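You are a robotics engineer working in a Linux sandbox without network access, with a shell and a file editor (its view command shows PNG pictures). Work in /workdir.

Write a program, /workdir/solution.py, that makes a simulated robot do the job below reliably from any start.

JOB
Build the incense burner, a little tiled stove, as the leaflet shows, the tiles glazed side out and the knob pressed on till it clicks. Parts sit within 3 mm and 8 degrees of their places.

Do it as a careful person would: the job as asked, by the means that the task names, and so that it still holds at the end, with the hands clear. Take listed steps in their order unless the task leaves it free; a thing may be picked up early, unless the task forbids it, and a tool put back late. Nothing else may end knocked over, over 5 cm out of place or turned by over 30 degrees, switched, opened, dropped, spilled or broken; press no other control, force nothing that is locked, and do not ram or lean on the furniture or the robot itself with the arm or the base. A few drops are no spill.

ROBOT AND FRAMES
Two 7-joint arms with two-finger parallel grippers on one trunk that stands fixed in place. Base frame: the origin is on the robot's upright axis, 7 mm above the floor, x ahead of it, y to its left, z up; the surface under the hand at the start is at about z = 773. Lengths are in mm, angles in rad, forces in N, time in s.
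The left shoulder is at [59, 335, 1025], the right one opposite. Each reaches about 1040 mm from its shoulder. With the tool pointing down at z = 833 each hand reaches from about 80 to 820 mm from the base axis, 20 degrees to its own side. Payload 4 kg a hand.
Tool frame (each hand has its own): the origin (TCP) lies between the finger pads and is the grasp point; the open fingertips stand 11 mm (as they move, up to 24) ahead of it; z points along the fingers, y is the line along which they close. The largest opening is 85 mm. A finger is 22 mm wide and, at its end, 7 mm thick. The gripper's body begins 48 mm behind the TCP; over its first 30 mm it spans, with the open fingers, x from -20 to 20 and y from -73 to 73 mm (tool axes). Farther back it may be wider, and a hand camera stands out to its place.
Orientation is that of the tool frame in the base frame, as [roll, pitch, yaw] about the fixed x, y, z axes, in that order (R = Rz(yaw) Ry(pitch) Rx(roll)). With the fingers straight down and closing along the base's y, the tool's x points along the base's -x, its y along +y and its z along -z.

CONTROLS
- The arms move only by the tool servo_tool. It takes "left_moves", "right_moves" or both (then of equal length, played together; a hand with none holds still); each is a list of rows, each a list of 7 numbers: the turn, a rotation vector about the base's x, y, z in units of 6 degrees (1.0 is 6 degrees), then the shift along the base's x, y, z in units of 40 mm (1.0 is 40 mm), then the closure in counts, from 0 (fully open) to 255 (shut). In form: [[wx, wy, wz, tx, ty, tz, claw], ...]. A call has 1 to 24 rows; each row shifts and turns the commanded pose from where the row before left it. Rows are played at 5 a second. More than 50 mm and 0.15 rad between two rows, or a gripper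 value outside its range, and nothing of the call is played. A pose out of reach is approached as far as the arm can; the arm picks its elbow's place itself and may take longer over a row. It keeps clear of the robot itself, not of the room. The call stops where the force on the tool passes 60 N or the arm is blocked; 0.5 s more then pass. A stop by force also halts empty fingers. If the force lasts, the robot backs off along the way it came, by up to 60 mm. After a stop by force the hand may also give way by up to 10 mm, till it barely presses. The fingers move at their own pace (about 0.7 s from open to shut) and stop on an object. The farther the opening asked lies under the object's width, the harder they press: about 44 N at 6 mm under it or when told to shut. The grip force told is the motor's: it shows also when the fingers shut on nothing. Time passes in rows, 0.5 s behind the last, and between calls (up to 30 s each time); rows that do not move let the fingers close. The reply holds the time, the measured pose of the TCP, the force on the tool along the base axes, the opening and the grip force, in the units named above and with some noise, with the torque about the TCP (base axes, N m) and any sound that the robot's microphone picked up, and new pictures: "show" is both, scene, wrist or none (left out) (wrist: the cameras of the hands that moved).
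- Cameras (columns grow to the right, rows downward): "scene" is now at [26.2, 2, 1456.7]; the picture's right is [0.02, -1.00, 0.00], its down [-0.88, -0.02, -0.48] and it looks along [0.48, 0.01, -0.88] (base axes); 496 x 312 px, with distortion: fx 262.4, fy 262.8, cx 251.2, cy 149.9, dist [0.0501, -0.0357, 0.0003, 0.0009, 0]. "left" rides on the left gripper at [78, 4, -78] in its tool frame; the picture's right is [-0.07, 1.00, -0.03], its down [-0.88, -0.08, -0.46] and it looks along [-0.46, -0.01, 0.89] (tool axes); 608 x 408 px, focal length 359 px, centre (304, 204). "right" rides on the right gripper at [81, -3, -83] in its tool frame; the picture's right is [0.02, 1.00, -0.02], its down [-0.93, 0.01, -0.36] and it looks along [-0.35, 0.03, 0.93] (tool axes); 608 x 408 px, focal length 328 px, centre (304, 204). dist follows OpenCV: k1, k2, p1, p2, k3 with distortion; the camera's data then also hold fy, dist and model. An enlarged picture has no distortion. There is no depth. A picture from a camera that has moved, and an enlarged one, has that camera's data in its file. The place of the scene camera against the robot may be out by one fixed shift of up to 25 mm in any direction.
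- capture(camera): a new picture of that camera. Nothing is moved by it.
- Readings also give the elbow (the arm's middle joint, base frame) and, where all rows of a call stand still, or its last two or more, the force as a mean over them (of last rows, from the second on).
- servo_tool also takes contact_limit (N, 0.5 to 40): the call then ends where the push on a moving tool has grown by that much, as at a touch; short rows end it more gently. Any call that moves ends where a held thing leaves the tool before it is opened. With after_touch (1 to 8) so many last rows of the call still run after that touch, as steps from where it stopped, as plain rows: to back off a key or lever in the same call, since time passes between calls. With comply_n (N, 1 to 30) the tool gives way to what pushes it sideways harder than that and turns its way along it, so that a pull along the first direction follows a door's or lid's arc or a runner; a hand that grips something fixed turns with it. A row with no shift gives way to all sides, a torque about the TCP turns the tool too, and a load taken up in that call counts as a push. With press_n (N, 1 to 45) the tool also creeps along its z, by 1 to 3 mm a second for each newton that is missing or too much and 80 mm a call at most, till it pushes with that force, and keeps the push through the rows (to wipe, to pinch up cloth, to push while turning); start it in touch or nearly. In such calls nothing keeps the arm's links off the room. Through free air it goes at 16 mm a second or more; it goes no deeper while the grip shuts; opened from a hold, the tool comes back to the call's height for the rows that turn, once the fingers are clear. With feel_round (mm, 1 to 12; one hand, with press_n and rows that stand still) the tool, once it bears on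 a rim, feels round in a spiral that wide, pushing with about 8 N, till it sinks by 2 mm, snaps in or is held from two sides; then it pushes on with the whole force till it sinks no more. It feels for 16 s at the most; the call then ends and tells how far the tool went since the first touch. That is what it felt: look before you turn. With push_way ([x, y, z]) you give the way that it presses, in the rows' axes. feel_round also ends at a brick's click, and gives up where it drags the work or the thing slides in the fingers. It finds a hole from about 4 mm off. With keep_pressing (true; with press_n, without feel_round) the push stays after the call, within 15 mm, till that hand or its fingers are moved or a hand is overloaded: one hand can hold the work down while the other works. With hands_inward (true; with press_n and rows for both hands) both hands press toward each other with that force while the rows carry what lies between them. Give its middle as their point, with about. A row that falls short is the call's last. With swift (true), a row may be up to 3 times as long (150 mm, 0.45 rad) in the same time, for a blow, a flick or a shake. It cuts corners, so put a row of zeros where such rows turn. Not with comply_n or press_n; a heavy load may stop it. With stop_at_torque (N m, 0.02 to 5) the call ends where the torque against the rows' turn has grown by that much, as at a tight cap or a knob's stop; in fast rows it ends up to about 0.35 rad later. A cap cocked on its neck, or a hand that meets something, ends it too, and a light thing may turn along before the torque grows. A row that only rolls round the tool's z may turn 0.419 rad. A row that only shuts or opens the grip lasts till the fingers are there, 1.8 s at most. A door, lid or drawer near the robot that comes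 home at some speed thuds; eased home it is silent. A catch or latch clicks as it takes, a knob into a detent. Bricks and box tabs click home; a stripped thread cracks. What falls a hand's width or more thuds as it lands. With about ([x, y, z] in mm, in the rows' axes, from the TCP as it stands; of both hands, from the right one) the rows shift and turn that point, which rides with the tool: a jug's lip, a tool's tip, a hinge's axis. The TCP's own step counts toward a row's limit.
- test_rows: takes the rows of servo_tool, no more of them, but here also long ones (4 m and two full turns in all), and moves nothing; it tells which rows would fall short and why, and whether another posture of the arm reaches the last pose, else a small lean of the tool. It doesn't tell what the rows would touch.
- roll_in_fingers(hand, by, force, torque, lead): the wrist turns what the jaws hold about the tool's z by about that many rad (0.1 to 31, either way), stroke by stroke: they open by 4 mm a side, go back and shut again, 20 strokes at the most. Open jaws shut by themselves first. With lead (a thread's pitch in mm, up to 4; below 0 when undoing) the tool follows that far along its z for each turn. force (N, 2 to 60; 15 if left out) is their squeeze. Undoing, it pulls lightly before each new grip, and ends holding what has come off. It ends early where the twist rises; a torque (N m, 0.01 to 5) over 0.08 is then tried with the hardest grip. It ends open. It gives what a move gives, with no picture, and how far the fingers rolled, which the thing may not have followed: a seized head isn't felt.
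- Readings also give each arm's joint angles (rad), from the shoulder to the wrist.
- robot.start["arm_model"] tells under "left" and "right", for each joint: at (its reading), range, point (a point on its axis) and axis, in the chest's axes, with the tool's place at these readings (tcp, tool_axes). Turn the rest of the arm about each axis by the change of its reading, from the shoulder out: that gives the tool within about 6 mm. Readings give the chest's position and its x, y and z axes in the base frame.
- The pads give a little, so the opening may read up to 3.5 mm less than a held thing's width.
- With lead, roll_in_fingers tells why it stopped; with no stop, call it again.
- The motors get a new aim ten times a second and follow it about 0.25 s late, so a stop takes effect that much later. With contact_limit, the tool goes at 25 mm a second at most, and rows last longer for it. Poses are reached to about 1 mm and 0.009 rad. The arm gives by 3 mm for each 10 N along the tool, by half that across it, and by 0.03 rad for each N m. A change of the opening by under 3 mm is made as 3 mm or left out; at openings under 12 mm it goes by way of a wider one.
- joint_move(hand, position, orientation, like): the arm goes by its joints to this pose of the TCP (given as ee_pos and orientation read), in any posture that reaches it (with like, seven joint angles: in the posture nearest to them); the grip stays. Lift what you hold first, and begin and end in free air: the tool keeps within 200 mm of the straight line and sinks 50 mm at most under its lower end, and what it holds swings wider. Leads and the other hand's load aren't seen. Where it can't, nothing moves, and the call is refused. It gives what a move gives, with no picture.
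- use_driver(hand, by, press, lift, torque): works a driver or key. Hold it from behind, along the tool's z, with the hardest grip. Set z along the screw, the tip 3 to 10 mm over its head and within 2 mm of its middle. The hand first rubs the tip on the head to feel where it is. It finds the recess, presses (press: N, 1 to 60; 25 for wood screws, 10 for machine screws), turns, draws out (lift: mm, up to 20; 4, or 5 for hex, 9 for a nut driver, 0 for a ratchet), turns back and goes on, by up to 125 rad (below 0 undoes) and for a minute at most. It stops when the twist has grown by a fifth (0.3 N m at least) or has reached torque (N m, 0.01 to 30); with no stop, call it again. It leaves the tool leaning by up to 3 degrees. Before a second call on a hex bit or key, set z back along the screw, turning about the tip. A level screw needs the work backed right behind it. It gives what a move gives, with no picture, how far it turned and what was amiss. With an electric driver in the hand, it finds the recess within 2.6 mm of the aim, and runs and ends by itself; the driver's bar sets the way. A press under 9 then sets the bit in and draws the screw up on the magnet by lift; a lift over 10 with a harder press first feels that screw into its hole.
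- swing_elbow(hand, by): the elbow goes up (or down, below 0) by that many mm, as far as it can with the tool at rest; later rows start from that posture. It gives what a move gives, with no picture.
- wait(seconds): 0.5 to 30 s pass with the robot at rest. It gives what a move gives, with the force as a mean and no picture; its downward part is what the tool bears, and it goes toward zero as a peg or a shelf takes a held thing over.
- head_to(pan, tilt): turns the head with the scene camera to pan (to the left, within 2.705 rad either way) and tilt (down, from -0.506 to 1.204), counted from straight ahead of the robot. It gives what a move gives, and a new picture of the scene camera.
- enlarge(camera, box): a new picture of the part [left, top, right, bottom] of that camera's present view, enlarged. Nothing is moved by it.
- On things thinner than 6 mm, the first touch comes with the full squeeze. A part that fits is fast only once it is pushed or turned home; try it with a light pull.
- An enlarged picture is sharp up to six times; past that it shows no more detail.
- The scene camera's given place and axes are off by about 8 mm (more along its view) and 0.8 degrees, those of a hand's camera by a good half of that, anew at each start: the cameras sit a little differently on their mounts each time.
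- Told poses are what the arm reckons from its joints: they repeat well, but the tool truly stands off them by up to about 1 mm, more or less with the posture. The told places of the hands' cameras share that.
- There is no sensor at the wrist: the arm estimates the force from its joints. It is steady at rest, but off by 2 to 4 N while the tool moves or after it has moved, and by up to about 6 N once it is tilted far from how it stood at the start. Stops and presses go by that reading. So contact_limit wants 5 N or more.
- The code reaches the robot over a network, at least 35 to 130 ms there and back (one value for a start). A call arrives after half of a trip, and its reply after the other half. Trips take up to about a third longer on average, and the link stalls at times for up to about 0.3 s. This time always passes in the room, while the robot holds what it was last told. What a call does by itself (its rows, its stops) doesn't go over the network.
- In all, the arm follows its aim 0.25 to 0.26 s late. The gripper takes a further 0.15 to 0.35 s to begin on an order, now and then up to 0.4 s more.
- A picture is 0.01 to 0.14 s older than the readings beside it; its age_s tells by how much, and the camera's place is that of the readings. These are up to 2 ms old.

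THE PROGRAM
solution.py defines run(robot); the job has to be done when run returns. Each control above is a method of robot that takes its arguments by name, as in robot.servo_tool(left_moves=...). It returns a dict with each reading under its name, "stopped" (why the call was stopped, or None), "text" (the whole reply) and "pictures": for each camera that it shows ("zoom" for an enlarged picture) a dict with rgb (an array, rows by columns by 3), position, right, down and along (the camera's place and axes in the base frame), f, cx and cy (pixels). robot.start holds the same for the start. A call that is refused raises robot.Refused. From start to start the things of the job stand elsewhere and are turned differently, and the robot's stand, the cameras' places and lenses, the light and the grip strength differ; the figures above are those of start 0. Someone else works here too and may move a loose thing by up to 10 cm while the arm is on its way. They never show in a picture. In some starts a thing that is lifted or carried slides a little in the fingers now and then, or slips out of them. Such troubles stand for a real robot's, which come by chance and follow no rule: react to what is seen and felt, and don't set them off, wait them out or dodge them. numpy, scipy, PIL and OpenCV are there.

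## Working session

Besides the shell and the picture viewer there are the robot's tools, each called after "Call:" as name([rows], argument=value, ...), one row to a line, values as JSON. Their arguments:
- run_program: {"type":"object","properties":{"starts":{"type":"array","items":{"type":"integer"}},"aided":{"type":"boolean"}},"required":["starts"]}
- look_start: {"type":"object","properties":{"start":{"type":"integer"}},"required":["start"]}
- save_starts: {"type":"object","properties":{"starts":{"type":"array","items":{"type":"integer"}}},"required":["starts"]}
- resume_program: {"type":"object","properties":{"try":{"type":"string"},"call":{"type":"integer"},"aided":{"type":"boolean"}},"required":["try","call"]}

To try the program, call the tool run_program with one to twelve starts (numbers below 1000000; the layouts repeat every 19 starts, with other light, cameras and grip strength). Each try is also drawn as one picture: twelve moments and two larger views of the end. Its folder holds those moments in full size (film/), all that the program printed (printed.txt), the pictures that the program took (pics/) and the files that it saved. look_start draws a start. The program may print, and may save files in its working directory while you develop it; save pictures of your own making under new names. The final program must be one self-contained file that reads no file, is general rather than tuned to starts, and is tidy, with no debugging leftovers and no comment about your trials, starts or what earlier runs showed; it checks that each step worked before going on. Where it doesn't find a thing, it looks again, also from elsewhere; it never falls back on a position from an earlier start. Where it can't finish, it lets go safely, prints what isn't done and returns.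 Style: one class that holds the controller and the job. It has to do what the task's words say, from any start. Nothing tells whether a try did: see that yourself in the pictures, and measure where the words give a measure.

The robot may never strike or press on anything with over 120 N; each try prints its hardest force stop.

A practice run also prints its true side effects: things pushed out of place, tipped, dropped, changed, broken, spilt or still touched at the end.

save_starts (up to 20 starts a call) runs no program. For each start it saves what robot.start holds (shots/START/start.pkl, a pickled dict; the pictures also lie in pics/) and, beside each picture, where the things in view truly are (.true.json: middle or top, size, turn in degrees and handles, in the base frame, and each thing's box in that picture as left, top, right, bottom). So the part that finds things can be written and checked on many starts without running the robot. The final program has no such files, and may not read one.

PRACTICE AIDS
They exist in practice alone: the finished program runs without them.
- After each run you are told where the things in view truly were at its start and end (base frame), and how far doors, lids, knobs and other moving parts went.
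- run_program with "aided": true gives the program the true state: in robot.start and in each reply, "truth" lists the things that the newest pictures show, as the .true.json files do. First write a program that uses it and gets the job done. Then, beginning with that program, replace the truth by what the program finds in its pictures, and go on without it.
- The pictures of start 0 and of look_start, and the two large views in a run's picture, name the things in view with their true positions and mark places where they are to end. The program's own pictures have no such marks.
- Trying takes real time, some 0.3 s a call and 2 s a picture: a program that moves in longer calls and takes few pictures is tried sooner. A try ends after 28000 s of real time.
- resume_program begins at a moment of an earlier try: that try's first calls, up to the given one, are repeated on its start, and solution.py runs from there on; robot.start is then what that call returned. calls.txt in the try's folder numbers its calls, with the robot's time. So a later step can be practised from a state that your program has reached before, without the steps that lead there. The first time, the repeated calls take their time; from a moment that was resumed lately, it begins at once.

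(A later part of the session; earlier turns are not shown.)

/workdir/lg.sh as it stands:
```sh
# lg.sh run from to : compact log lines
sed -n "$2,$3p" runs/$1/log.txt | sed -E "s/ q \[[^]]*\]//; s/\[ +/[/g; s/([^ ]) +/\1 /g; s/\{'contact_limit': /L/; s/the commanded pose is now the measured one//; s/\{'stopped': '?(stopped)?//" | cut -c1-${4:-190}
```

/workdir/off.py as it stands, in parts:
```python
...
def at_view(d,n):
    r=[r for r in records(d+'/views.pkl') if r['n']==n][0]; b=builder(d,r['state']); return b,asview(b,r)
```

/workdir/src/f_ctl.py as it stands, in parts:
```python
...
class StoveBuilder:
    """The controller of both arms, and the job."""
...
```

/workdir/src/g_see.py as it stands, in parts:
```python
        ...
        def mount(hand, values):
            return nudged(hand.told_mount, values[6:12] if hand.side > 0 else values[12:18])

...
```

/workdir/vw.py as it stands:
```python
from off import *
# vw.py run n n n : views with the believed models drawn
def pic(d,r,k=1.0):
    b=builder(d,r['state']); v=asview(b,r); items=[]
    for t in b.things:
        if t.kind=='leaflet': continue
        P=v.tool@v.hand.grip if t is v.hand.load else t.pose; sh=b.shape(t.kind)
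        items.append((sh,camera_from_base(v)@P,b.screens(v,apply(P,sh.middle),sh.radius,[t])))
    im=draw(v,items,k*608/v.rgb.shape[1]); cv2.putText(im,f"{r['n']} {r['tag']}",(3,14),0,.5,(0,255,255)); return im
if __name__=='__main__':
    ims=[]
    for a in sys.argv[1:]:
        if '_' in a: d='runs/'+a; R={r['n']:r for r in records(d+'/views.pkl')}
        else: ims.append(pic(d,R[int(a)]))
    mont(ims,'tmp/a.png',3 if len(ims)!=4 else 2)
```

```bash
cd /workdir; for s in 0 1 2 3 4 5 6 8; do echo == $s; grep -n -E "'heard'|press_n" runs/013_start$s/log.txt | sed -E "s/ q \[[^]]*\]//" | cut -c1-260; done; dmesg 2>&1| tail -5; cat /sys/fs/cgroup/memory.events /sys/fs/cgroup/memory.peak 2>&1
```

```text
== 0
755:   . r #607 10 [486.05  11.53 969.4 ] err [ 0.55  0.67 -0.9 ] F [-1.9, 0.3, 15.5] gap 16.0 43.4 t 920.7 {'press_n': 15, 'push_way': [0, 0, -1]} {'heard': 'snap'}
780:   . r #608 10 [486.06  11.54 968.49] err [ 0.54  0.66 -0.09] F [-3.4, -1.9, 27.0] gap 16.0 43.5 t 923.3 {'press_n': 28, 'push_way': [0, 0, -1]} 
804:   . r #609 10 [486.06  11.54 968.39] err [ 0.74  1.46 -5.69] F [-6.8, -4.6, 41.6] gap 16.0 44.1 t 925.8 {'press_n': 42, 'push_way': [0, 0, -1]} 
== 1
579:   . l #494 10 [534.57  85.36 982.1 ] err [ 0.33 -1.46 -1.1 ] F [-1.3, -0.5, 15.9] gap 16.1 38.2 t 807.4 {'press_n': 15, 'push_way': [0, 0, -1]} {'heard': 'snap'}
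604:   . l #495 10 [534.59  85.35 980.99] err [ 1.71 -2.35 -0.39] F [-2.8, 0.1, 28.5] gap 16.1 38.0 t 810.0 {'press_n': 28, 'push_way': [0, 0, -1]} 
628:   . l #496 10 [534.6   85.35 980.55] err [ 1.8  -2.55 -4.65] F [-4.2, -0.1, 42.6] gap 16.1 37.8 t 812.5 {'press_n': 42, 'push_way': [0, 0, -1]} 
== 2
532:   . l #464 9 [482.91  24.43 960.32] err [ 0.09 -0.23  5.48] F [-2.0, 0.4, 1.7] gap 16.0 90.8 t 797.9 {'contact_limit': 7} {'stopped': "stopped in row 9 (left hand): the force on the tool changed by as much as was asked; the commanded pose now lies on the 
533:   . l #465 10 [482.91  24.43 965.8 ] err [ 0.39 -0.63 -0.1 ] F [-3.4, 1.5, 14.4] gap 16.0 90.8 t 800.5 {'press_n': 15, 'push_way': [0, 0, -1]} 
557:   . l #466 10 [482.91  24.42 965.7 ] err [ 0.59 -0.92  0.1 ] F [-4.2, 4.1, 29.0] gap 16.0 90.5 t 803.1 {'press_n': 28, 'push_way': [0, 0, -1]} 
581:   . l #467 10 [482.91  24.42 965.79] err [ 0.89 -1.72 -0.19] F [-6.2, 6.8, 42.0] gap 16.0 90.6 t 805.7 {'press_n': 42, 'push_way': [0, 0, -1]} 
== 3
627:   . l #534 10 [400.67  74.28 976.8 ] err [-0.07 -0.48 -1.2 ] F [-1.9, 2.8, 13.9] gap 16.1 24.4 t 871.3 {'press_n': 15, 'push_way': [0, 0, -1]} {'heard': 'snap'}
652:   . l #535 10 [400.68  74.28 975.6 ] err [ 0.42 -0.68 -2.8 ] F [-3.0, 3.8, 26.7] gap 16.1 24.9 t 873.9 {'press_n': 28, 'push_way': [0, 0, -1]} 
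676:   . l #536 10 [400.71  74.27 972.79] err [ 0.59 -0.77 -2.19] F [-4.7, 6.2, 40.6] gap 16.1 24.6 t 876.5 {'press_n': 42, 'push_way': [0, 0, -1]} 
== 4
559:   . l #484 10 [516.5  145.26 975.4 ] err [ 0.2  -0.36 -1.3 ] F [-0.5, 3.4, 15.1] gap 15.7 44.4 t 814.9 {'press_n': 15, 'push_way': [0, 0, -1]} {'heard': 'snap'}
583:   . l #485 10 [516.5  145.26 974.1 ] err [ 0.7  -0.66 -0.1 ] F [-2.6, 4.4, 27.2] gap 15.7 45.0 t 817.5 {'press_n': 28, 'push_way': [0, 0, -1]} 
606:   . l #486 10 [516.5  145.26 973.99] err [ 2.   -1.16 -4.99] F [-6.7, 4.9, 42.5] gap 15.7 45.2 t 820.1 {'press_n': 42, 'push_way': [0, 0, -1]} 
== 5
769:   . r #647 33 [446.04  64.32 837.55] err [-0.14 -0.52 26.25] F [0.5, -0.8, 0.8] gap 0.0 66.9 t 1016.0  {'stopped': 'stopped in row 8 (right hand): the held thing left the tool; the commanded pose is now the measured one', 'heard': 'thud', 'stopped in row 
852:   . l #718 10 [574.57  48.48 964.1 ] err [ 0.63 -0.58 -1.3 ] F [-1.7, 0.8, 15.0] gap 15.1 93.6 t 1159.4 {'press_n': 15, 'push_way': [0, 0, -1]} {'heard': 'snap'}
876:   . l #719 10 [574.57  48.48 962.8 ] err [ 1.03 -0.98 -0.1 ] F [-4.4, 3.6, 29.0] gap 15.1 94.0 t 1161.9 {'press_n': 28, 'push_way': [0, 0, -1]} 
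899:   . l #720 10 [574.57  48.48 962.69] err [ 1.73 -1.68 -0.09] F [-5.0, 5.0, 41.9] gap 15.1 93.7 t 1164.5 {'press_n': 42, 'push_way': [0, 0, -1]} 
== 6
== 8
bash: line 175: dmesg: command not found
cat: /sys/fs/cgroup/memory.events: No such file or directory
cat: /sys/fs/cgroup/memory.peak: No such file or directory
```

```bash
cd /workdir; grep -n -E '^fill|!!' runs/013_start6/log.txt | cut -c1-170; sh lg.sh 013_start6 56 175 170
```

```text
60:fill #96 <left bench bench>
83:fill #113 <right bench bench>
95:  !! pick the fingers missed the bench
96: !! fill the fingers missed the bench
98:fill #123 <right bench bench>
133:fill #162 <lower front left door door>
159:fill #183 <lower front right tile tile>
183:fill #203 <lower right tile tile>
206:fill #222 <lower back right tile tile>
229:fill #240 <lower back left tile tile>
251:fill #257 <lower left tile tile>
273:fill #274 <upper front left tile tile>
296:fill #294 <upper front right tile tile>
322:fill #318 <upper right tile tile>
346:fill #337 <upper back right tile tile>
368:fill #354 <upper back left tile tile>
390:fill #371 <upper left tile tile>
416:fill #392 <cornice cornice>
439:fill #409 <dish dish>
461:fill #425 <cone cone>
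483:fill #441 <dome dome>
506:fill #458 <knob knob>
512:  !! pick the left hand did not arrive: stopped in row 9 (left hand): the force on the tool passed its limit at 60 N (the readings are from after the stop); the comma
513: !! fill the left hand did not arrive: stopped in row 9 (left hand): the force on the tool passed its limit at 60 N (the readings are from after the stop); the comman
516:fill #463 <knob knob>
524:  !! pick the knob is not where it should be
525: !! fill the knob is not where it should be
529:fill #469 <knob knob>
548:  !! pick the knob is not where it should be
549: !! fill the knob is not where it should be
553:fill #497 <knob knob>
569:  !! pick the left hand did not arrive: the arm fell short
570: !! fill the left hand did not arrive: the arm fell short
572:fill #520 <knob knob>
577:  !! pick the left hand did not arrive: stopped in row 4 (left hand): the held thing left the tool; the commanded pose is now the measured one
578: !! fill the left hand did not arrive: stopped in row 4 (left hand): the held thing left the tool; the commanded pose is now the measured one
 = search [<fit dish q0.74 s0.77 c0.97 n535 v[0.11 0.16 -0.73 0.01 -0.01 -0.03] [439.19 -124.48 778.87] z[-0.01 -0.01 1. ] y-3.5>] 15.0s
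 = search [<fit tile q0.75 s0.80 c0.90 n691 v[0.08 -0.05 0.03 -0. -0.01 0. ] [328.31 313.08 780.01] z[-0.01 0. 1. ] y85.8>, <fit tile q0.71 s0.82 c0.77 n430 v[0.07 0.01 1
 = search [<fit cone q0.69 s0.75 c0.90 n422 v[-0.01 0.06 0.08 -0.01 0. 0. ] [383.06 -235.64 779.78] z[0. 0.01 1. ] y0.9>] 10.1s
 = search [<fit knob q0.69 s0.72 c0.98 n493 v[0.01 0.05 -0.49 0.03 -0. -0.02] [439.19 -228.06 786.88] z[-0.04 1. 0.03] y-92.9>] 0.7s
fill #96 <left bench bench>
 pick #96 <plan right <bench [271.29 75.64 779.07] z[-0. -0. 1.] y39.9> to left bench cost 0.5 w61.6 gap74 [-1.36 0. 36.05] z[0.14 0. -0.99] y180.0>
   . r #97 15 [278.75 81.82 874.54] err [0.75 -0.02 -0.14] F [0.1, -2.7, -0.8] gap 74.5 0.0 t 127.4 
   view 21 pick
  = measure <fit bench q0.79 s0.85 c0.96 n224 v[0.31 -0.03 -0.01 0. 0. 0.01] [271.59 75.54 779.06] z[0. -0. 1.] y-139.7> 0.0s
   . r #100 7 [272.63 76.42 815.11] err [-0.03 -0.32 -0.11] F [1.7, -3.0, -2.3] gap 74.5 0.0 t 131.7 L8} 
   . r #101 1 [272.63 76.42 815.11] err [-0.13 -0.02 0.19] F [2.3, -3.6, 0.2] gap 61.6 56.0 t 134.1 
   . r #102 5 [272.63 76.42 875.11] err [-0.73 -0.22 -0.31] F [1.3, -1.2, 0.0] gap 61.6 56.3 t 135.6 
 put #102 <right> <left bench bench>
   . r #103 13 [443.03 121.67 854.27] err [-0.73 -0.37 -0.87] F [0.6, -1.2, -0.4] gap 61.6 56.1 t 138.9 
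   view 22 put
  = measure <fit frame q0.48 s0.74 c0.39 n273 v[0.68 0.13 -0. -0. 0. 0. ] [416.66 37.92 779.77] z[0. 0. 1.] y-102.1> 0.1s
  sight_load #105 <right> <>
   = measure <fit bench q0.70 s0.77 c0.95 n232 v[0.37 0.23 0.02 0. -0. -0. ] [441.88 120.21 817.47] z[0. 0. 1.] y-102.0> 0.0s
  = sight_load 0.43 0.1s
   . r #106 3 [443.34 121.5 835.2 ] err [-0.54 0.6 -0.2 ] F [1.4, -3.4, 0.1] gap 61.6 56.8 t 141.4 L8} 
   . r #107 1 [443.34 121.5 835.2 ] err [0.26 -0.2 -0.1 ] F [1.3, -3.2, -0.3] gap 61.6 56.3 t 142.2 L8} 
   . r #108 8 [443.34 121.5 821.79] err [0.36 0.1 4.71] F [0.2, -2.0, 0.8] gap 61.6 56.6 t 144.5 L7} "stopped in row 8 (right hand): the force on the tool changed by as m
   . r #109 1 [443.34 121.5 826.5 ] err [0.36 0.1 0. ] F [-0.1, -2.0, 0.6] gap 61.6 56.3 t 145.2 
   . r #110 1 [443.34 121.5 826.5 ] err [0.36 0.1 0. ] F [0.1, -1.9, 0.3] gap 74.5 0.0 t 146.8 
   . r #111 5 [443.34 121.5 886.5 ] err [0.26 -0.3 0.1 ] F [0.5, -2.7, -1.1] gap 74.5 0.1 t 148.3 
   view 23 put
  = measure <fit bench q0.78 s0.85 c0.96 n207 v[0.1 -0.46 -0. -0. 0. 0. ] [443.54 120.06 789.39] z[0. 0. 1.] y-102.0> 0.0s
fill #113 <right bench bench>
 pick #113 <plan left <bench [282.87 -318.38 779.03] z[0.01 -0.01 1. ] y159.0> to right bench cost 0.5 w61.6 gap74 [-1.36 0. 36.05] z[0.14 0. -0.99] y180.0>
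   . r #114 19 [389.7 -535.6 1054.7] err [-0.2 -0.1 -0.7] F [1.1, -1.9, -1.1] gap 74.5 0.1 t 154.6 
   . l #115 22 [273.91 -314.99 874.49] err [-1.11 -0.91 1.01] F [-0.9, -1.1, 0.7] gap 74.5 0.1 t 159.7 
   view 24 pick
  = measure <fit bench q0.89 s0.97 c0.95 n224 v[0.09 -0.51 -0.01 -0. -0. 0. ] [283.09 -318.99 779.01] z[-0. 0. 1.] y-21.0> 0.0s
   . l #118 8 [281.81 -318.5 815.06] err [-0.01 -0.4 -0.06] F [0.4, 0.7, -0.1] gap 74.5 0.0 t 163.9 L8} 
   . l #119 1 [281.81 -318.5 815.06] err [-0.11 -0.7 0.24] F [0.2, 0.5, 0.4] gap 0.0 45.3 t 165.7 
   . l #120 1 [281.81 -318.5 815.3 ] err [-0.11 -0.7 0.1 ] F [0.3, 0.6, 0.3] gap 0.0 45.9 t 166.4 
   . l #121 1 [281.81 -318.5 815.3 ] err [-0.11 -0.7 0.1 ] F [0.3, 0.5, 0.2] gap 74.1 0.0 t 168.0 
   . l #122 5 [281.81 -318.5 875.3 ] err [-0.61 -0.5 0.9 ] F [0.7, 0.2, -1.6] gap 74.1 0.1 t 169.5 
  lose #122 <bench [283.09 -318.99 779.01] z[-0. 0. 1.] y-21.0> [283.08 -318.99 795.83]
  !! pick the fingers missed the bench
 !! fill the fingers missed the bench
recover #122
fill #123 <right bench bench>
 find_again #123 <bench> [407.38 -48.38 789.66] z[0. 0. 1.] y-102.1
   . l #124 22 [389.2 535.1 1054.7] err [-0.6 -1. -0.2] F [0.6, 0.2, 1.1] gap 74.1 0.2 t 175.5 
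   . r #125 7 [275.29 -331.38 986.81] err [-0.39 -0.22 -0.21] F [-0.5, -2.9, -1.1] gap 85.1 0.0 t 177.5 
   view 25 find_again
   . r #131 7 [242.44 -429.55 950.66] err [-0.34 -0.65 0.24] F [1.4, -1.3, -3.6] gap 85.1 0.1 t 182.1 
   view 26 find_again
   . r #137 7 [313.27 -426.53 954.71] err [-0.77 -1.77 -0.01] F [4.4, -1.4, -2.5] gap 85.1 0.0 t 186.1 
   view 27 find_again
  = measure <fit bench q0.00 s0.00 c0.00 n0 v[0. 0. 0. 0. 0. 0.] [407.38 -48.38 789.66] z[0. 0. 1.] y-102.1> 0.0s
  = search [<fit bench q0.70 s0.74 c0.95 n623 v[0.15 0.01 -1.51 -0.01 -0.01 0. ] [326.42 -346.04 778.27] z[-0.02 0.01 1. ] y158.3>] 2.2s
 pick #142 <plan right <bench [326.42 -346.04 778.27] z[-0.02 0.01 1. ] y158.3> to right bench cost 0.9 w61.6 gap74 [0. 0. 36.15] z[0. 0. -1.] y180.0>
   . r #143 9 [389.7 -535.6 1054.7] err [-0.1 -1.3 0.2] F [1.1, -2.3, -2.2] gap 85.1 0.0 t 192.0 
   . r #145 17 [326.16 -345.9 874.42] err [0.44 0.3 -0.02] F [0.0, 0.2, -0.9] gap 74.5 0.0 t 200.9 
   view 28 pick
  = measure <fit bench q0.72 s0.78 c0.96 n216 v[-0.31 -0.52 0. -0. -0. 0. ] [325.85 -346.43 778.27] z[-0. 0. 1.] y158.3> 0.0s
   . r #148 7 [325.85 -346.43 814.42] err [0.25 -0.67 -0.32] F [0.9, -2.5, -1.3] gap 74.5 0.1 t 205.0 L8} 
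   . r #149 1 [325.85 -346.43 814.42] err [0.35 -0.37 -0.02] F [0.7, -2.3, -1.4] gap 61.6 57.1 t 206.9 
   . r #150 5 [325.85 -346.43 874.42] err [-0.05 -0.17 -0.22] F [1.7, -1.4, -1.0] gap 61.6 57.2 t 208.4 
 put #150 <right> <right bench bench>
   . r #151 14 [407.5 -47.88 854.29] err [0.3 1.18 -0.19] F [-0.1, -1.6, -2.0] gap 61.6 57.1 t 211.8 
   view 29 put
  = measure <fit frame q0.61 s0.81 c0.53 n557 v[-0.03 -1.21 -0. 0. -0. -0.01] [416.69 36.96 779.77] z[-0. -0. 1.] y-102.5> 0.1s
  sight_load #153 <right> <>
   = measure <fit bench q0.81 s0.90 c0.94 n179 v[0.12 0.36 -0.01 -0. -0. 0. ] [407.98 -47.82 818.23] z[-0. 0. 1.] y-102.2> 0.0s
  = sight_load 0.40 0.1s
   . r #154 3 [406.48 -49.04 834.84] err [0.52 0.64 0.26] F [1.2, -1.3, -2.3] gap 61.6 57.4 t 214.4 L8} 
   . r #155 1 [406.48 -49.04 834.84] err [-0.38 -0.76 0.06] F [0.9, -0.7, -2.5] gap 61.6 57.6 t 215.1 L8} 
   . r #156 1 [406.48 -49.04 834.84] err [0.22 0.24 0.36] F [0.9, -1.1, -1.6] gap 61.6 58.0 t 215.9 L8} 
   . r #157 8 [406.48 -49.04 820.98] err [0.32 0.54 4.62] F [1.0, -2.1, -0.6] gap 61.6 57.5 t 218.1 L7} "stopped in row 8 (right hand): the force on the tool changed by a
   . r #158 1 [406.48 -49.04 825.6 ] err [0.42 0.44 0. ] F [0.9, -2.0, -0.8] gap 61.6 57.2 t 218.8 
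   . r #159 1 [406.48 -49.04 825.6 ] err [0.42 0.44 0. ] F [1.2, -1.9, -1.0] gap 74.5 0.0 t 220.2 
   . r #160 5 [406.48 -49.04 885.6 ] err [0.42 0.24 -0.1 ] F [0.5, -2.1, -1.7] gap 74.5 0.0 t 221.7 
   view 30 put
  = measure <fit bench q0.76 s0.86 c0.94 n144 v[0.05 0.2 -0.01 -0. 0. -0. ] [406.81 -49.12 789.21] z[-0. -0. 1.] y-102.5> 0.0s
fill #162 <lower front left door door>
 seek_door #162
 pick #162 <plan left <door [342.26 -128.42 779.72] z[-0.03 -0. 1. ] y85.1> to lower front left door cost 1.3 w8.1 gap20 [0. 0. 48.89] z[0. 0. -1.] y180.0>
   . r #163 14 [389.7 -535.6 1054.7] err [0.6 0.3 -0.7] F [1.6, -1.1, -2.0] gap 74.5 0.0 t 226.5 
   . l #164 19 [341.55 -128.5 888.63] err [-0.55 -1.5 -0.23] F [0.6, -0.6, 0.3] gap 20.1 0.0 t 231.0 
   view 31 pick
  = measure <fit door q0.76 s0.87 c0.85 n192 v[0.56 0.42 0. 0. -0. 0.01] [342.12 -128.09 779.74] z[-0. -0. 1.] y85.6> 0.0s
   . l #167 7 [342.1 -128.09 828.63] err [-0.4 -0.51 -0.93] F [0.6, -1.6, 0.0] gap 20.1 0.1 t 235.1 L8} 
   . l #168 1 [342.1 -128.09 828.63] err [-0.3 -0.51 -0.83] F [0.8, -2.0, 0.3] gap 9.1 58.0 t 236.4 
   . l #169 5 [342.1 -128.09 888.63] err [-0.1 -0.61 0.17] F [1.2, -0.4, 0.9] gap 9.1 57.8 t 238.1 
 put #169 <left> <lower front left door door>
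   . l #171 26 [404.28 68.51 950.71] err [-0.98 -1.31 0.39] F [0.1, -0.8, 0.1] gap 8.7 57.3 t 244.5 
   view 32 put
  = measure <fit frame q0.70 s0.87 c0.61 n1060 v[-0.96 1.65 0. -0. 0. 0.01] [415.62 38.42 779.77] z[0. 0. 1.] y-102.1> 0.1s
  sight_load #173 <left> <>
   = measure <fit door q0.74 s0.88 c0.81 n145 v[-0.03 0.16 0. -0. 0. -0. ] [403.39 66.92 902.79] z[0. -0. 1.] y-102.6> 0.0s
  = sight_load 0.18 0.1s
   . l #174 3 [403. 70.18 931.62] err [-0.6 0.22 -0.72] F [0.2, -0.7, -0.6] gap 8.7 57.5 t 247.1 L8} 
   . l #175 1 [403. 70.18 931.62] err [-0.1 -0.68 -0.02] F [0.3, -1.1, -0.3] gap 8.7 57.9 t 247.8 L8} 
   . l #176 1 [403. 70.18 931.62] err [-0.4 -0.48 -0.52] F [0.6, -0.5, 0.2] gap 8.7 58.0 t 248.6 L8} 
   . l #178 47 [403. 70.18 840.61] err [0.3 -0.68 3.19] F [-1.0, 0.1, 0.9] gap 8.7 57.5 t 259.2 L7} "stopped in row 23 (left hand): the force on the tool changed by as mu
   . l #179 1 [403. 70.18 843.8 ] err [0.3 -0.68 0. ] F [-1.0, -0.1, 0.5] gap 8.7 57.5 t 259.9 
   . l #180 1 [403. 70.18 843.8 ] err [0. -0.48 0. ] F [-0.5, -0.1, 0.3] gap 19.8 0.0 t 261.1 
   . l #181 7 [403. 70.18 928.33] err [-0.3 0.42 0.07] F [-0.8, -1.1, 0.2] gap 19.8 0.2 t 263.0 
   view 33 put
  = measure <fit door q0.64 s0.85 c0.74 n81 v[-0.17 -0.08 0. 0. 0. -0.04] [402.82 69.46 796.03] z[0. 0. 1.] y-104.4> 0.0s
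fill #183 <lower front right tile tile>
 pick #183 <plan left <tile [328.31 313.08 780.01] z[-0.01 0. 1. ] y85.8> to lower front right tile cost 1.4 w8.1 gap20 [0. 0. 48.89] z[0. 0. -1.] y-0.0>
   . l #184 9 [328.04 313.15 888.9 ] err [-0.34 -0.05 -0.7 ] F [0.6, -0.8, 0.1] gap 19.8 0.0 t 266.6 
   view 34 pick
  = measure <fit tile q0.82 s0.97 c0.85 n139 v[-0.85 0.86 0. -0. -0. 0.01] [327.19 314.01 780. ] z[-0. 0. 1.] y86.2> 0.0s
   . l #187 7 [327.19 314.01 828.9 ] err [-0.29 0.09 -0.2 ] F [-0.5, 0.8, 1.9] gap 19.8 0.0 t 270.7 L8} 
   . l #188 1 [327.19 314.01 828.9 ] err [-0.09 0.09 -0.3 ] F [-0.5, 0.6, 1.8] gap 8.0 57.2 t 272.0 
   . l #189 5 [327.19 314.01 888.9 ] err [0.51 0.19 0.4 ] F [0.3, 0.0, -0.1] gap 8.0 58.0 t 273.6 
 put #189 <left> <lower front right tile tile>
   . l #191 28 [391.43 15.11 951.18] err [0.27 -1.01 -0.38] F [-1.3, -1.8, -0.9] gap 8.0 57.7 t 280.4 
   view 35 put
  = measure <fit frame q0.66 s0.85 c0.55 n1045 v[0.26 -0.37 -0. -0. -0. 0. ] [415.93 38.05 779.77] z[-0. 0. 1.] y-102.0> 0.1s
  sight_load #193 <left> <>
   = measure <fit tile q0.77 s0.96 c0.84 n92 v[0.14 -0.18 0. 0. 0. -0. ] [391.65 14.36 903.08] z[-0. -0. 1.] y-101.9> 0.0s
  = sight_load 0.24 0.0s
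   . l #194 3 [391.56 14.9 932.16] err [0.94 0.1 -0.56] F [1.8, -0.3, 0.2] gap 8.0 57.8 t 282.9 L8} 
   . l #195 1 [391.56 14.9 932.16] err [-0.16 -0.4 -0.46] F [1.2, 0.0, -0.3] gap 8.0 57.7 t 283.7 L8} 
```

```bash
cd /workdir; sed -n 506,580p runs/013_start6/log.txt | sed -E "s/\[ +/[/g; s/([^ ]) +/\1 /g" | cut -c1-230
```

```text
fill #458 <knob knob>
 detour #458 [<knob [439.19 -228.06 786.88] z[-0.04 1. 0.03] y-92.9>] <knob knob>
 = detour <plan left <knob [439.19 -228.06 786.88] z[-0.04 1. 0.03] y-92.9> to free spot cost 9.0 w16.0 gap28 [19.88 0. 22.07] z[-0.87 0. -0.5 ] y180.0> 10.2s
 pick #458 <plan left <knob [439.19 -228.06 786.88] z[-0.04 1. 0.03] y-92.9> to free spot cost 9.0 w16.0 gap28 [19.88 0. 22.07] z[-0.87 0. -0.5 ] y180.0>
   . r #459 22 [389.7 -535.6 1054.7] err [-0.5 -1.1 -0.3] F [0.7, -2.3, -1.7] gap 68.4 0.1 q [-1.2 0.3 -0.8 1.6 0.2 1.4 2.2] t 752.3 
   . l #461 33 [437.34 -176.17 859.09] err [1.36 -0.43 27.11] F [0.4, 0.1, 1.1] gap 29.3 0.0 q [0.6 0.7 -0.3 1.5 -0.3 0.6 -2.2] t 760.4 {'stopped': 'stopped in row 9 (left hand): the force on the tool passed its limit at 60 N (the
  !! pick the left hand did not arrive: stopped in row 9 (left hand): the force on the tool passed its limit at 60 N (the readings are from after the stop); the commanded pose is now the measured one
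 !! fill the left hand did not arrive: stopped in row 9 (left hand): the force on the tool passed its limit at 60 N (the readings are from after the stop); the commanded pose is now the measured one
recover #461
  . l #463 3 [438.7 -176.6 916.2] err [0.1 0.7 0.8] F [1.2, -1.5, 0.7] gap 29.3 0.0 q [0.6 0.7 -0.3 1.5 -0.3 0.6 -2.2] t 762.6 {'stops so far': '1, the hardest at 60 N'}
fill #463 <knob knob>
 detour #463 [<knob [439.19 -228.06 787.16] z[-0.04 1. -0. ] y73.3>] <knob knob>
 = detour <plan left <knob [439.19 -228.06 787.16] z[-0.04 1. -0. ] y73.3> to free spot cost 9.0 w16.0 gap28 [19.88 0. 22.07] z[-0.87 0. -0.5 ] y180.0> 10.4s
 pick #463 <plan left <knob [439.19 -228.06 787.16] z[-0.04 1. -0. ] y73.3> to free spot cost 9.0 w16.0 gap28 [19.88 0. 22.07] z[-0.87 0. -0.5 ] y180.0>
   . l #464 3 [437.34 -176.17 859.09] err [-0.04 0.57 1.21] F [-2.0, -3.3, 1.6] gap 29.3 0.1 q [0.6 0.8 -0.3 1.6 -0.3 0.5 -2.1] t 774.2 {'stops so far': '1, the hardest at 60 N'}
   view 79 pick
  = measure <fit knob q0.12 s0.21 c0.33 n117 v[-1.05 2.16 -0.03 -0. 0. -0.01] [437.99 -225.9 787.13] z[-0.02 1. -0. ] y73.0> 0.1s
  lose #466 <knob [439.19 -228.06 787.16] z[-0.04 1. -0. ] y73.3> [438.8 -217.3 787.16]
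  !! pick the knob is not where it should be
 !! fill the knob is not where it should be
recover #466
  . l #468 3 [437.34 -176.17 889.09] err [0.06 0.97 0.61] F [-0.4, 0.0, 1.1] gap 29.3 0.1 q [0.6 0.7 -0.3 1.6 -0.3 0.5 -2.2] t 777.6 {'stops so far': '1, the hardest at 60 N'}
  . l #469 3 [437.34 -176.17 919.09] err [-0.04 0.87 0.51] F [-0.8, -0.2, 1.9] gap 29.3 0.0 q [0.6 0.7 -0.3 1.5 -0.3 0.6 -2.2] t 778.8 {'stops so far': '1, the hardest at 60 N'}
fill #469 <knob knob>
 find_again #469 <knob> [423.43 34.75 938.47] z[-0. 0. 1.] y123.2
   . l #471 33 [389.2 535.1 1054.7] err [-1. 0.5 -0.2] F [1.4, -0.2, 0.7] gap 29.3 0.1 q [-1.2 0.3 -0.8 1.6 0.2 1.4 2.2] t 786.6 {'stops so far': '1, the hardest at 60 N'}
   . r #472 9 [431.01 -229.69 986.81] err [0.09 -0.21 -0.61] F [2.3, -0.8, -1.1] gap 85.1 0.1 q [-0.4 0.4 -0.9 1.8 0.2 1.1 1.1] t 789.1 {'stops so far': '1, the hardest at 60 N'}
   view 80 find_again
   . r #478 7 [398.16 -327.86 950.66] err [0.04 -1.24 -0.16] F [0.3, -1.5, -2.1] gap 85.1 0.1 q [-1.4 0.5 -1.2 2.1 -0.1 0.8 2.1] t 792.5 {'stops so far': '1, the hardest at 60 N'}
   view 81 find_again
   . r #484 7 [468.99 -324.84 954.71] err [0.31 -1.76 -1.01] F [3.5, -2.7, -2.9] gap 85.1 0.1 q [-0.8 0.7 -0.8 1.5 -0. 1.3 1.5] t 795.8 {'stops so far': '1, the hardest at 60 N'}
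   view 82 find_again
  = measure <fit knob q0.00 s0.00 c0.00 n0 v[0. 0. 0. 0. 0. 0.] [423.43 34.75 938.47] z[-0. 0. 1.] y123.2> 0.0s
  = search [<fit knob q0.70 s0.74 c0.94 n381 v[0.02 -0.03 0.54 0.01 0. 0.01] [441.56 -230.43 788.06] z[-0.03 1. 0.01] y-71.5>] 0.6s
 detour #489 [<knob [441.56 -230.43 788.06] z[-0.03 1. 0.01] y-71.5>] <knob knob>
 = detour <plan left <knob [441.56 -230.43 788.06] z[-0.03 1. 0.01] y-71.5> to free spot cost 8.4 w16.0 gap28 [19. 0. 22.07] z[-0.87 0. -0.5 ] y180.0> 9.9s
 pick #489 <plan left <knob [441.56 -230.43 788.06] z[-0.03 1. 0.01] y-71.5> to free spot cost 8.4 w16.0 gap28 [19. 0. 22.07] z[-0.87 0. -0.5 ] y180.0>
   . r #490 9 [389.7 -535.6 1054.7] err [0.3 -1.3 -0.4] F [0.4, -0.9, -2.2] gap 85.1 0.1 q [-1.2 0.3 -0.9 1.6 0.3 1.4 2.1] t 810.1 {'stops so far': '1, the hardest at 60 N'}
   . l #492 33 [440.01 -178.53 859.24] err [0.69 -0.37 0.76] F [-2.2, -2.1, 2.3] gap 29.3 0.1 q [0.6 0.8 -0.3 1.6 -0.4 0.5 -2.1] t 818.7 {'stops so far': '1, the hardest at 60 N'}
   view 83 pick
  = measure <fit knob q0.12 s0.26 c0.21 n117 v[-0.15 1.22 -0.02 0. 0. -0. ] [441.4 -229.22 788.17] z[-0.03 1. 0. ] y-86.3> 0.1s
  lose #494 <knob [441.56 -230.44 788.2 ] z[-0.03 1. 0. ] y86.7> [441.24 -219.67 788.2 ]
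  !! pick the knob is not where it should be
 !! fill the knob is not where it should be
recover #494
  . l #496 3 [440.01 -178.53 889.24] err [0.79 0.43 -0.94] F [-0.5, -1.7, 0.3] gap 29.3 0.0 q [0.6 0.7 -0.3 1.5 -0.4 0.6 -2.1] t 822.8 {'stops so far': '1, the hardest at 60 N'}
  . l #497 3 [440.01 -178.53 919.24] err [-0.01 0.13 -0.84] F [0.5, -0.6, -0.2] gap 29.3 0.1 q [0.6 0.7 -0.3 1.5 -0.3 0.6 -2.1] t 824.0 {'stops so far': '1, the hardest at 60 N'}
fill #497 <knob knob>
 find_again #497 <knob> [423.43 34.75 938.47] z[-0. 0. 1.] y123.2
   . l #499 33 [389.2 535.1 1054.7] err [-1.6 0.3 -1.3] F [1.7, -1.9, 0.2] gap 29.3 0.0 q [-1. 0.2 -0.6 1.6 0.1 1.3 2.3] t 832.0 {'stops so far': '1, the hardest at 60 N'}
   . r #500 9 [433.44 -232.07 986.81] err [0.46 -0.83 -0.91] F [-0.3, -2.8, -1.7] gap 85.1 0.0 q [-0.5 0.4 -0.9 1.8 0.3 1.1 1. ] t 834.3 {'stops so far': '1, the hardest at 60 N'}
   view 84 find_again
   . r #506 7 [400.59 -330.24 950.66] err [0.51 -1.26 -0.36] F [1.6, -1.5, -3.6] gap 85.1 0.1 q [-1.4 0.6 -1.3 2.1 -0. 0.8 2. ] t 837.5 {'stops so far': '1, the hardest at 60 N'}
   view 85 find_again
   . r #512 7 [471.43 -327.22 954.71] err [0.77 -1.08 -0.01] F [2.3, -1.4, -3.4] gap 85.1 0.1 q [-0.8 0.7 -0.9 1.5 0. 1.3 1.4] t 840.8 {'stops so far': '1, the hardest at 60 N'}
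   view 86 find_again
  = measure <fit knob q0.00 s0.00 c0.00 n0 v[0. 0. 0. 0. 0. 0.] [423.43 34.75 938.47] z[-0. 0. 1.] y123.2> 0.0s
  = search [<fit knob q0.71 s0.75 c0.95 n381 v[0.09 0.03 0.28 0.02 0. -0.01] [441.45 -230.61 787.75] z[-0.03 1. 0.02] y-76.1>] 0.6s
 detour #517 [<knob [441.45 -230.61 787.75] z[-0.03 1. 0.02] y-76.1>] <knob knob>
 = detour <plan left <knob [441.45 -230.61 787.75] z[-0.03 1. 0.02] y-76.1> to free spot cost 8.6 w16.0 gap28 [19. 0. 22.07] z[-0.87 0. -0.5 ] y180.0> 9.4s
 pick #517 <plan left <knob [441.45 -230.61 787.75] z[-0.03 1. 0.02] y-76.1> to free spot cost 8.6 w16.0 gap28 [19. 0. 22.07] z[-0.87 0. -0.5 ] y180.0>
   . r #518 9 [389.7 -535.6 1054.7] err [0.1 -0.6 0. ] F [0.5, -1.5, -1.9] gap 85.1 0.1 q [-1.3 0.3 -1. 1.6 0.3 1.4 2.1] t 854.5 {'stops so far': '1, the hardest at 60 N'}
   . l #519 33 [439.71 -178.72 858.97] err [-7.81 135.32 113.23] F [1.4, 3.4, 19.0] gap 29.3 0.0 q [0.3 0.4 -0.4 1.7 -0.2 0.8 -1.5] t 860.5 {'stops so far': '1, the hardest at 60 N'}
  !! pick the left hand did not arrive: the arm fell short
 !! fill the left hand did not arrive: the arm fell short
recover #519
fill #520 <knob knob>
 detour #520 [<knob [441.45 -230.61 787.93] z[-0.03 1. -0. ] y-177.4>] <knob knob>
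 = detour <plan left <knob [441.45 -230.61 787.93] z[-0.03 1. -0. ] y-177.4> to free spot cost 8.6 w16.0 gap28 [19. 0. 22.07] z[-0.87 0. -0.5 ] y180.0> 9.2s
 pick #520 <plan left <knob [441.45 -230.61 787.93] z[-0.03 1. -0. ] y-177.4> to free spot cost 8.6 w16.0 gap28 [19. 0. 22.07] z[-0.87 0. -0.5 ] y180.0>
   . l #521 7 [439.71 -178.72 858.97] err [-6.81 60.92 39.03] F [-1.7, 1.1, 1.6] gap 17.9 0.0 q [0.5 0.6 -0.3 1.6 -0.3 0.6 -1.8] t 872.3 {'stopped': 'stopped in row 4 (left hand): the held thing left the tool; the commanded pose i
  !! pick the left hand did not arrive: stopped in row 4 (left hand): the held thing left the tool; the commanded pose is now the measured one
 !! fill the left hand did not arrive: stopped in row 4 (left hand): the held thing left the tool; the commanded pose is now the measured one
 . l #523 29 [389.2 535.1 1054.7] err [-0.8 0. 0.1] F [1.0, -0.4, 0.3] gap 28.5 0.0 q [-1. 0.2 -0.6 1.6 0.1 1.3 2.3] t 879.3 {'stops so far': '1, the hardest at 60 N'}
 . r #524 1 [389.7 -535.6 1054.7] err [0.5 -0.5 -0.3] F [-0.6, -1.3, -2.4] gap 85.1 0.0 q [-1.3 0.3 -1. 1.6 0.3 1.4 2.1] t 880.1 {'stops so far': '1, the hardest at 60 N'}
```

View /workdir/runs/013_start6/film.png

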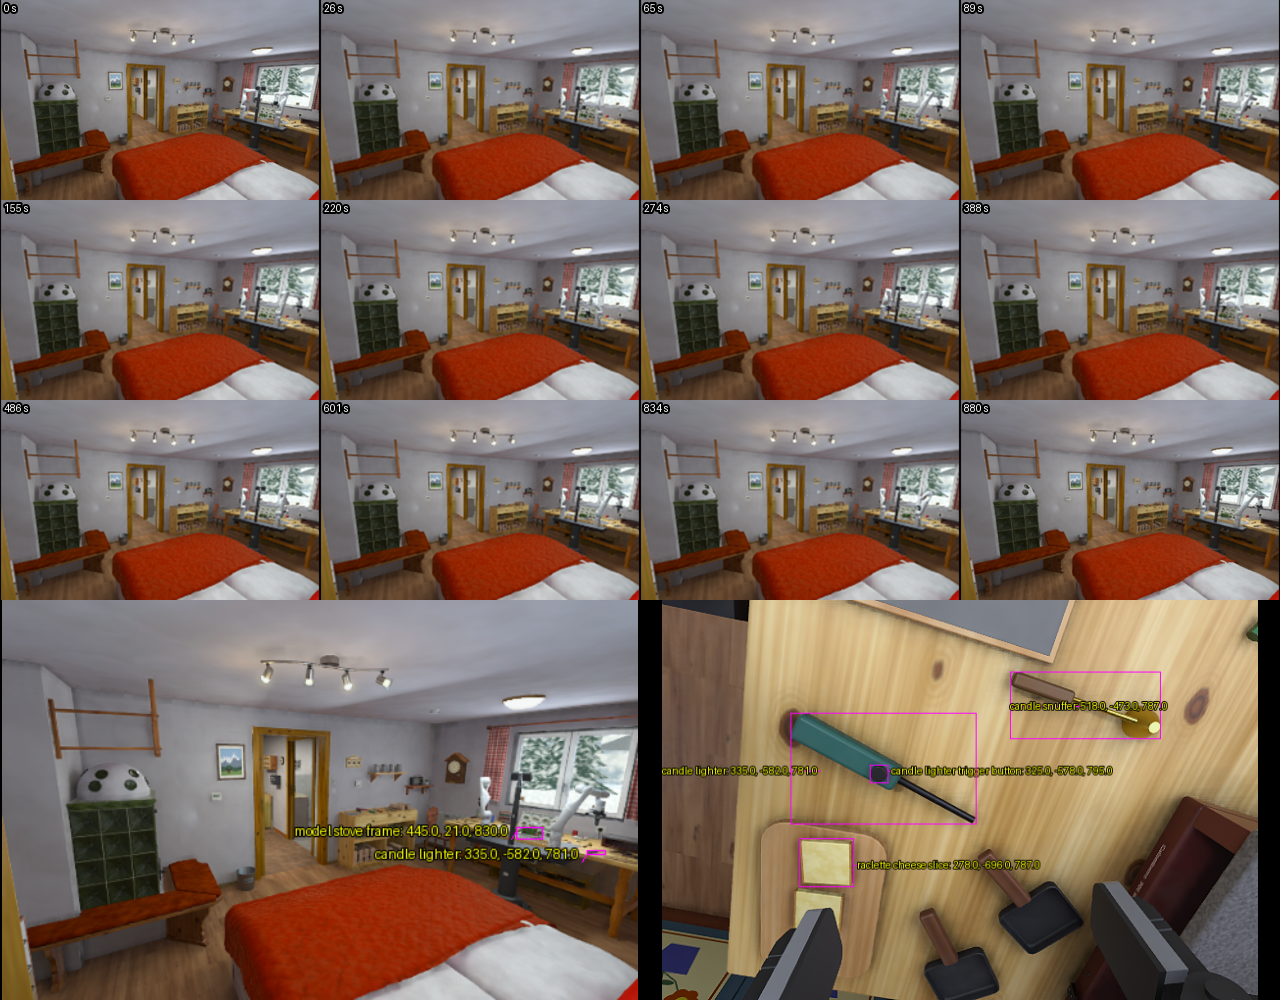

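```bash
cd /workdir; python vw.py 013_start6 78 79 80 81 82 83; python - <<'E'
from off import *
b,v=at_view('runs/013_start6',79)
for h in b.hands: print(h.name,h.mount.round(2),h.focal)
for s in range(9):
    b=StoveBuilder(Record(start=pickle.load(open(f'runs/013_start{s}/start.pkl','rb'))))
    print(s,[(h.mount[:3,3].round(0),h.mount[:3,2].round(2),h.focal) for h in b.hands])
E
```

```text
left [[ -0.11  -0.91  -0.39  87.01]
 [  0.99  -0.1   -0.05  -2.14]
 [  0.01  -0.4    0.92 -83.41]
 [  0.     0.     0.     1.  ]] 359.6
right [[ -0.07  -0.93  -0.37  79.78]
 [  1.    -0.09   0.01   0.31]
 [ -0.05  -0.37   0.93 -82.25]
 [  0.     0.     0.     1.  ]] 359.1
0 [(array([ 78.,   4., -79.]), array([-0.46, -0.01,  0.89]), 359.0), (array([ 80.,  -3., -81.]), array([-0.35,  0.03,  0.93]), 327.8)]
1 [(array([ 77.,  -4., -77.]), array([-0.43, -0.01,  0.9 ]), 317.6), (array([ 76.,  -2., -77.]), array([-0.38,  0.05,  0.92]), 340.4)]
2 [(array([ 79.,   3., -80.]), array([-0.36,  0.03,  0.93]), 329.7), (array([ 77.,   1., -79.]), array([-0.4 , -0.06,  0.91]), 325.4)]
3 [(array([ 78.,  -4., -79.]), array([-0.44,  0.02,  0.9 ]), 334.8), (array([ 82.,   2., -74.]), array([-0.45, -0.07,  0.89]), 334.6)]
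4 [(array([ 81.,  -7., -79.]), array([-0.48,  0.05,  0.88]), 330.6), (array([ 72.,  -3., -75.]), array([-0.49, -0.05,  0.87]), 359.8)]
5 [(array([ 76.,   5., -80.]), array([-0.44, -0.03,  0.9 ]), 331.7), (array([ 83.,   2., -80.]), array([-0.42, -0.07,  0.9 ]), 304.4)]
6 [(array([ 81.,  -7., -78.]), array([-0.39, -0.05,  0.92]), 359.6), (array([ 76.,   0., -81.]), array([-0.37,  0.02,  0.93]), 359.1)]
7 [(array([ 76.,  -2., -79.]), array([-0.41,  0.06,  0.91]), 365.7), (array([ 79.,   2., -78.]), array([-0.36, -0.06,  0.93]), 324.2)]
8 [(array([ 78.,   4., -78.]), array([-0.45, -0.01,  0.89]), 320.8), (array([ 81.,  -5., -79.]), array([-0.45, -0.02,  0.89]), 299.6)]
```

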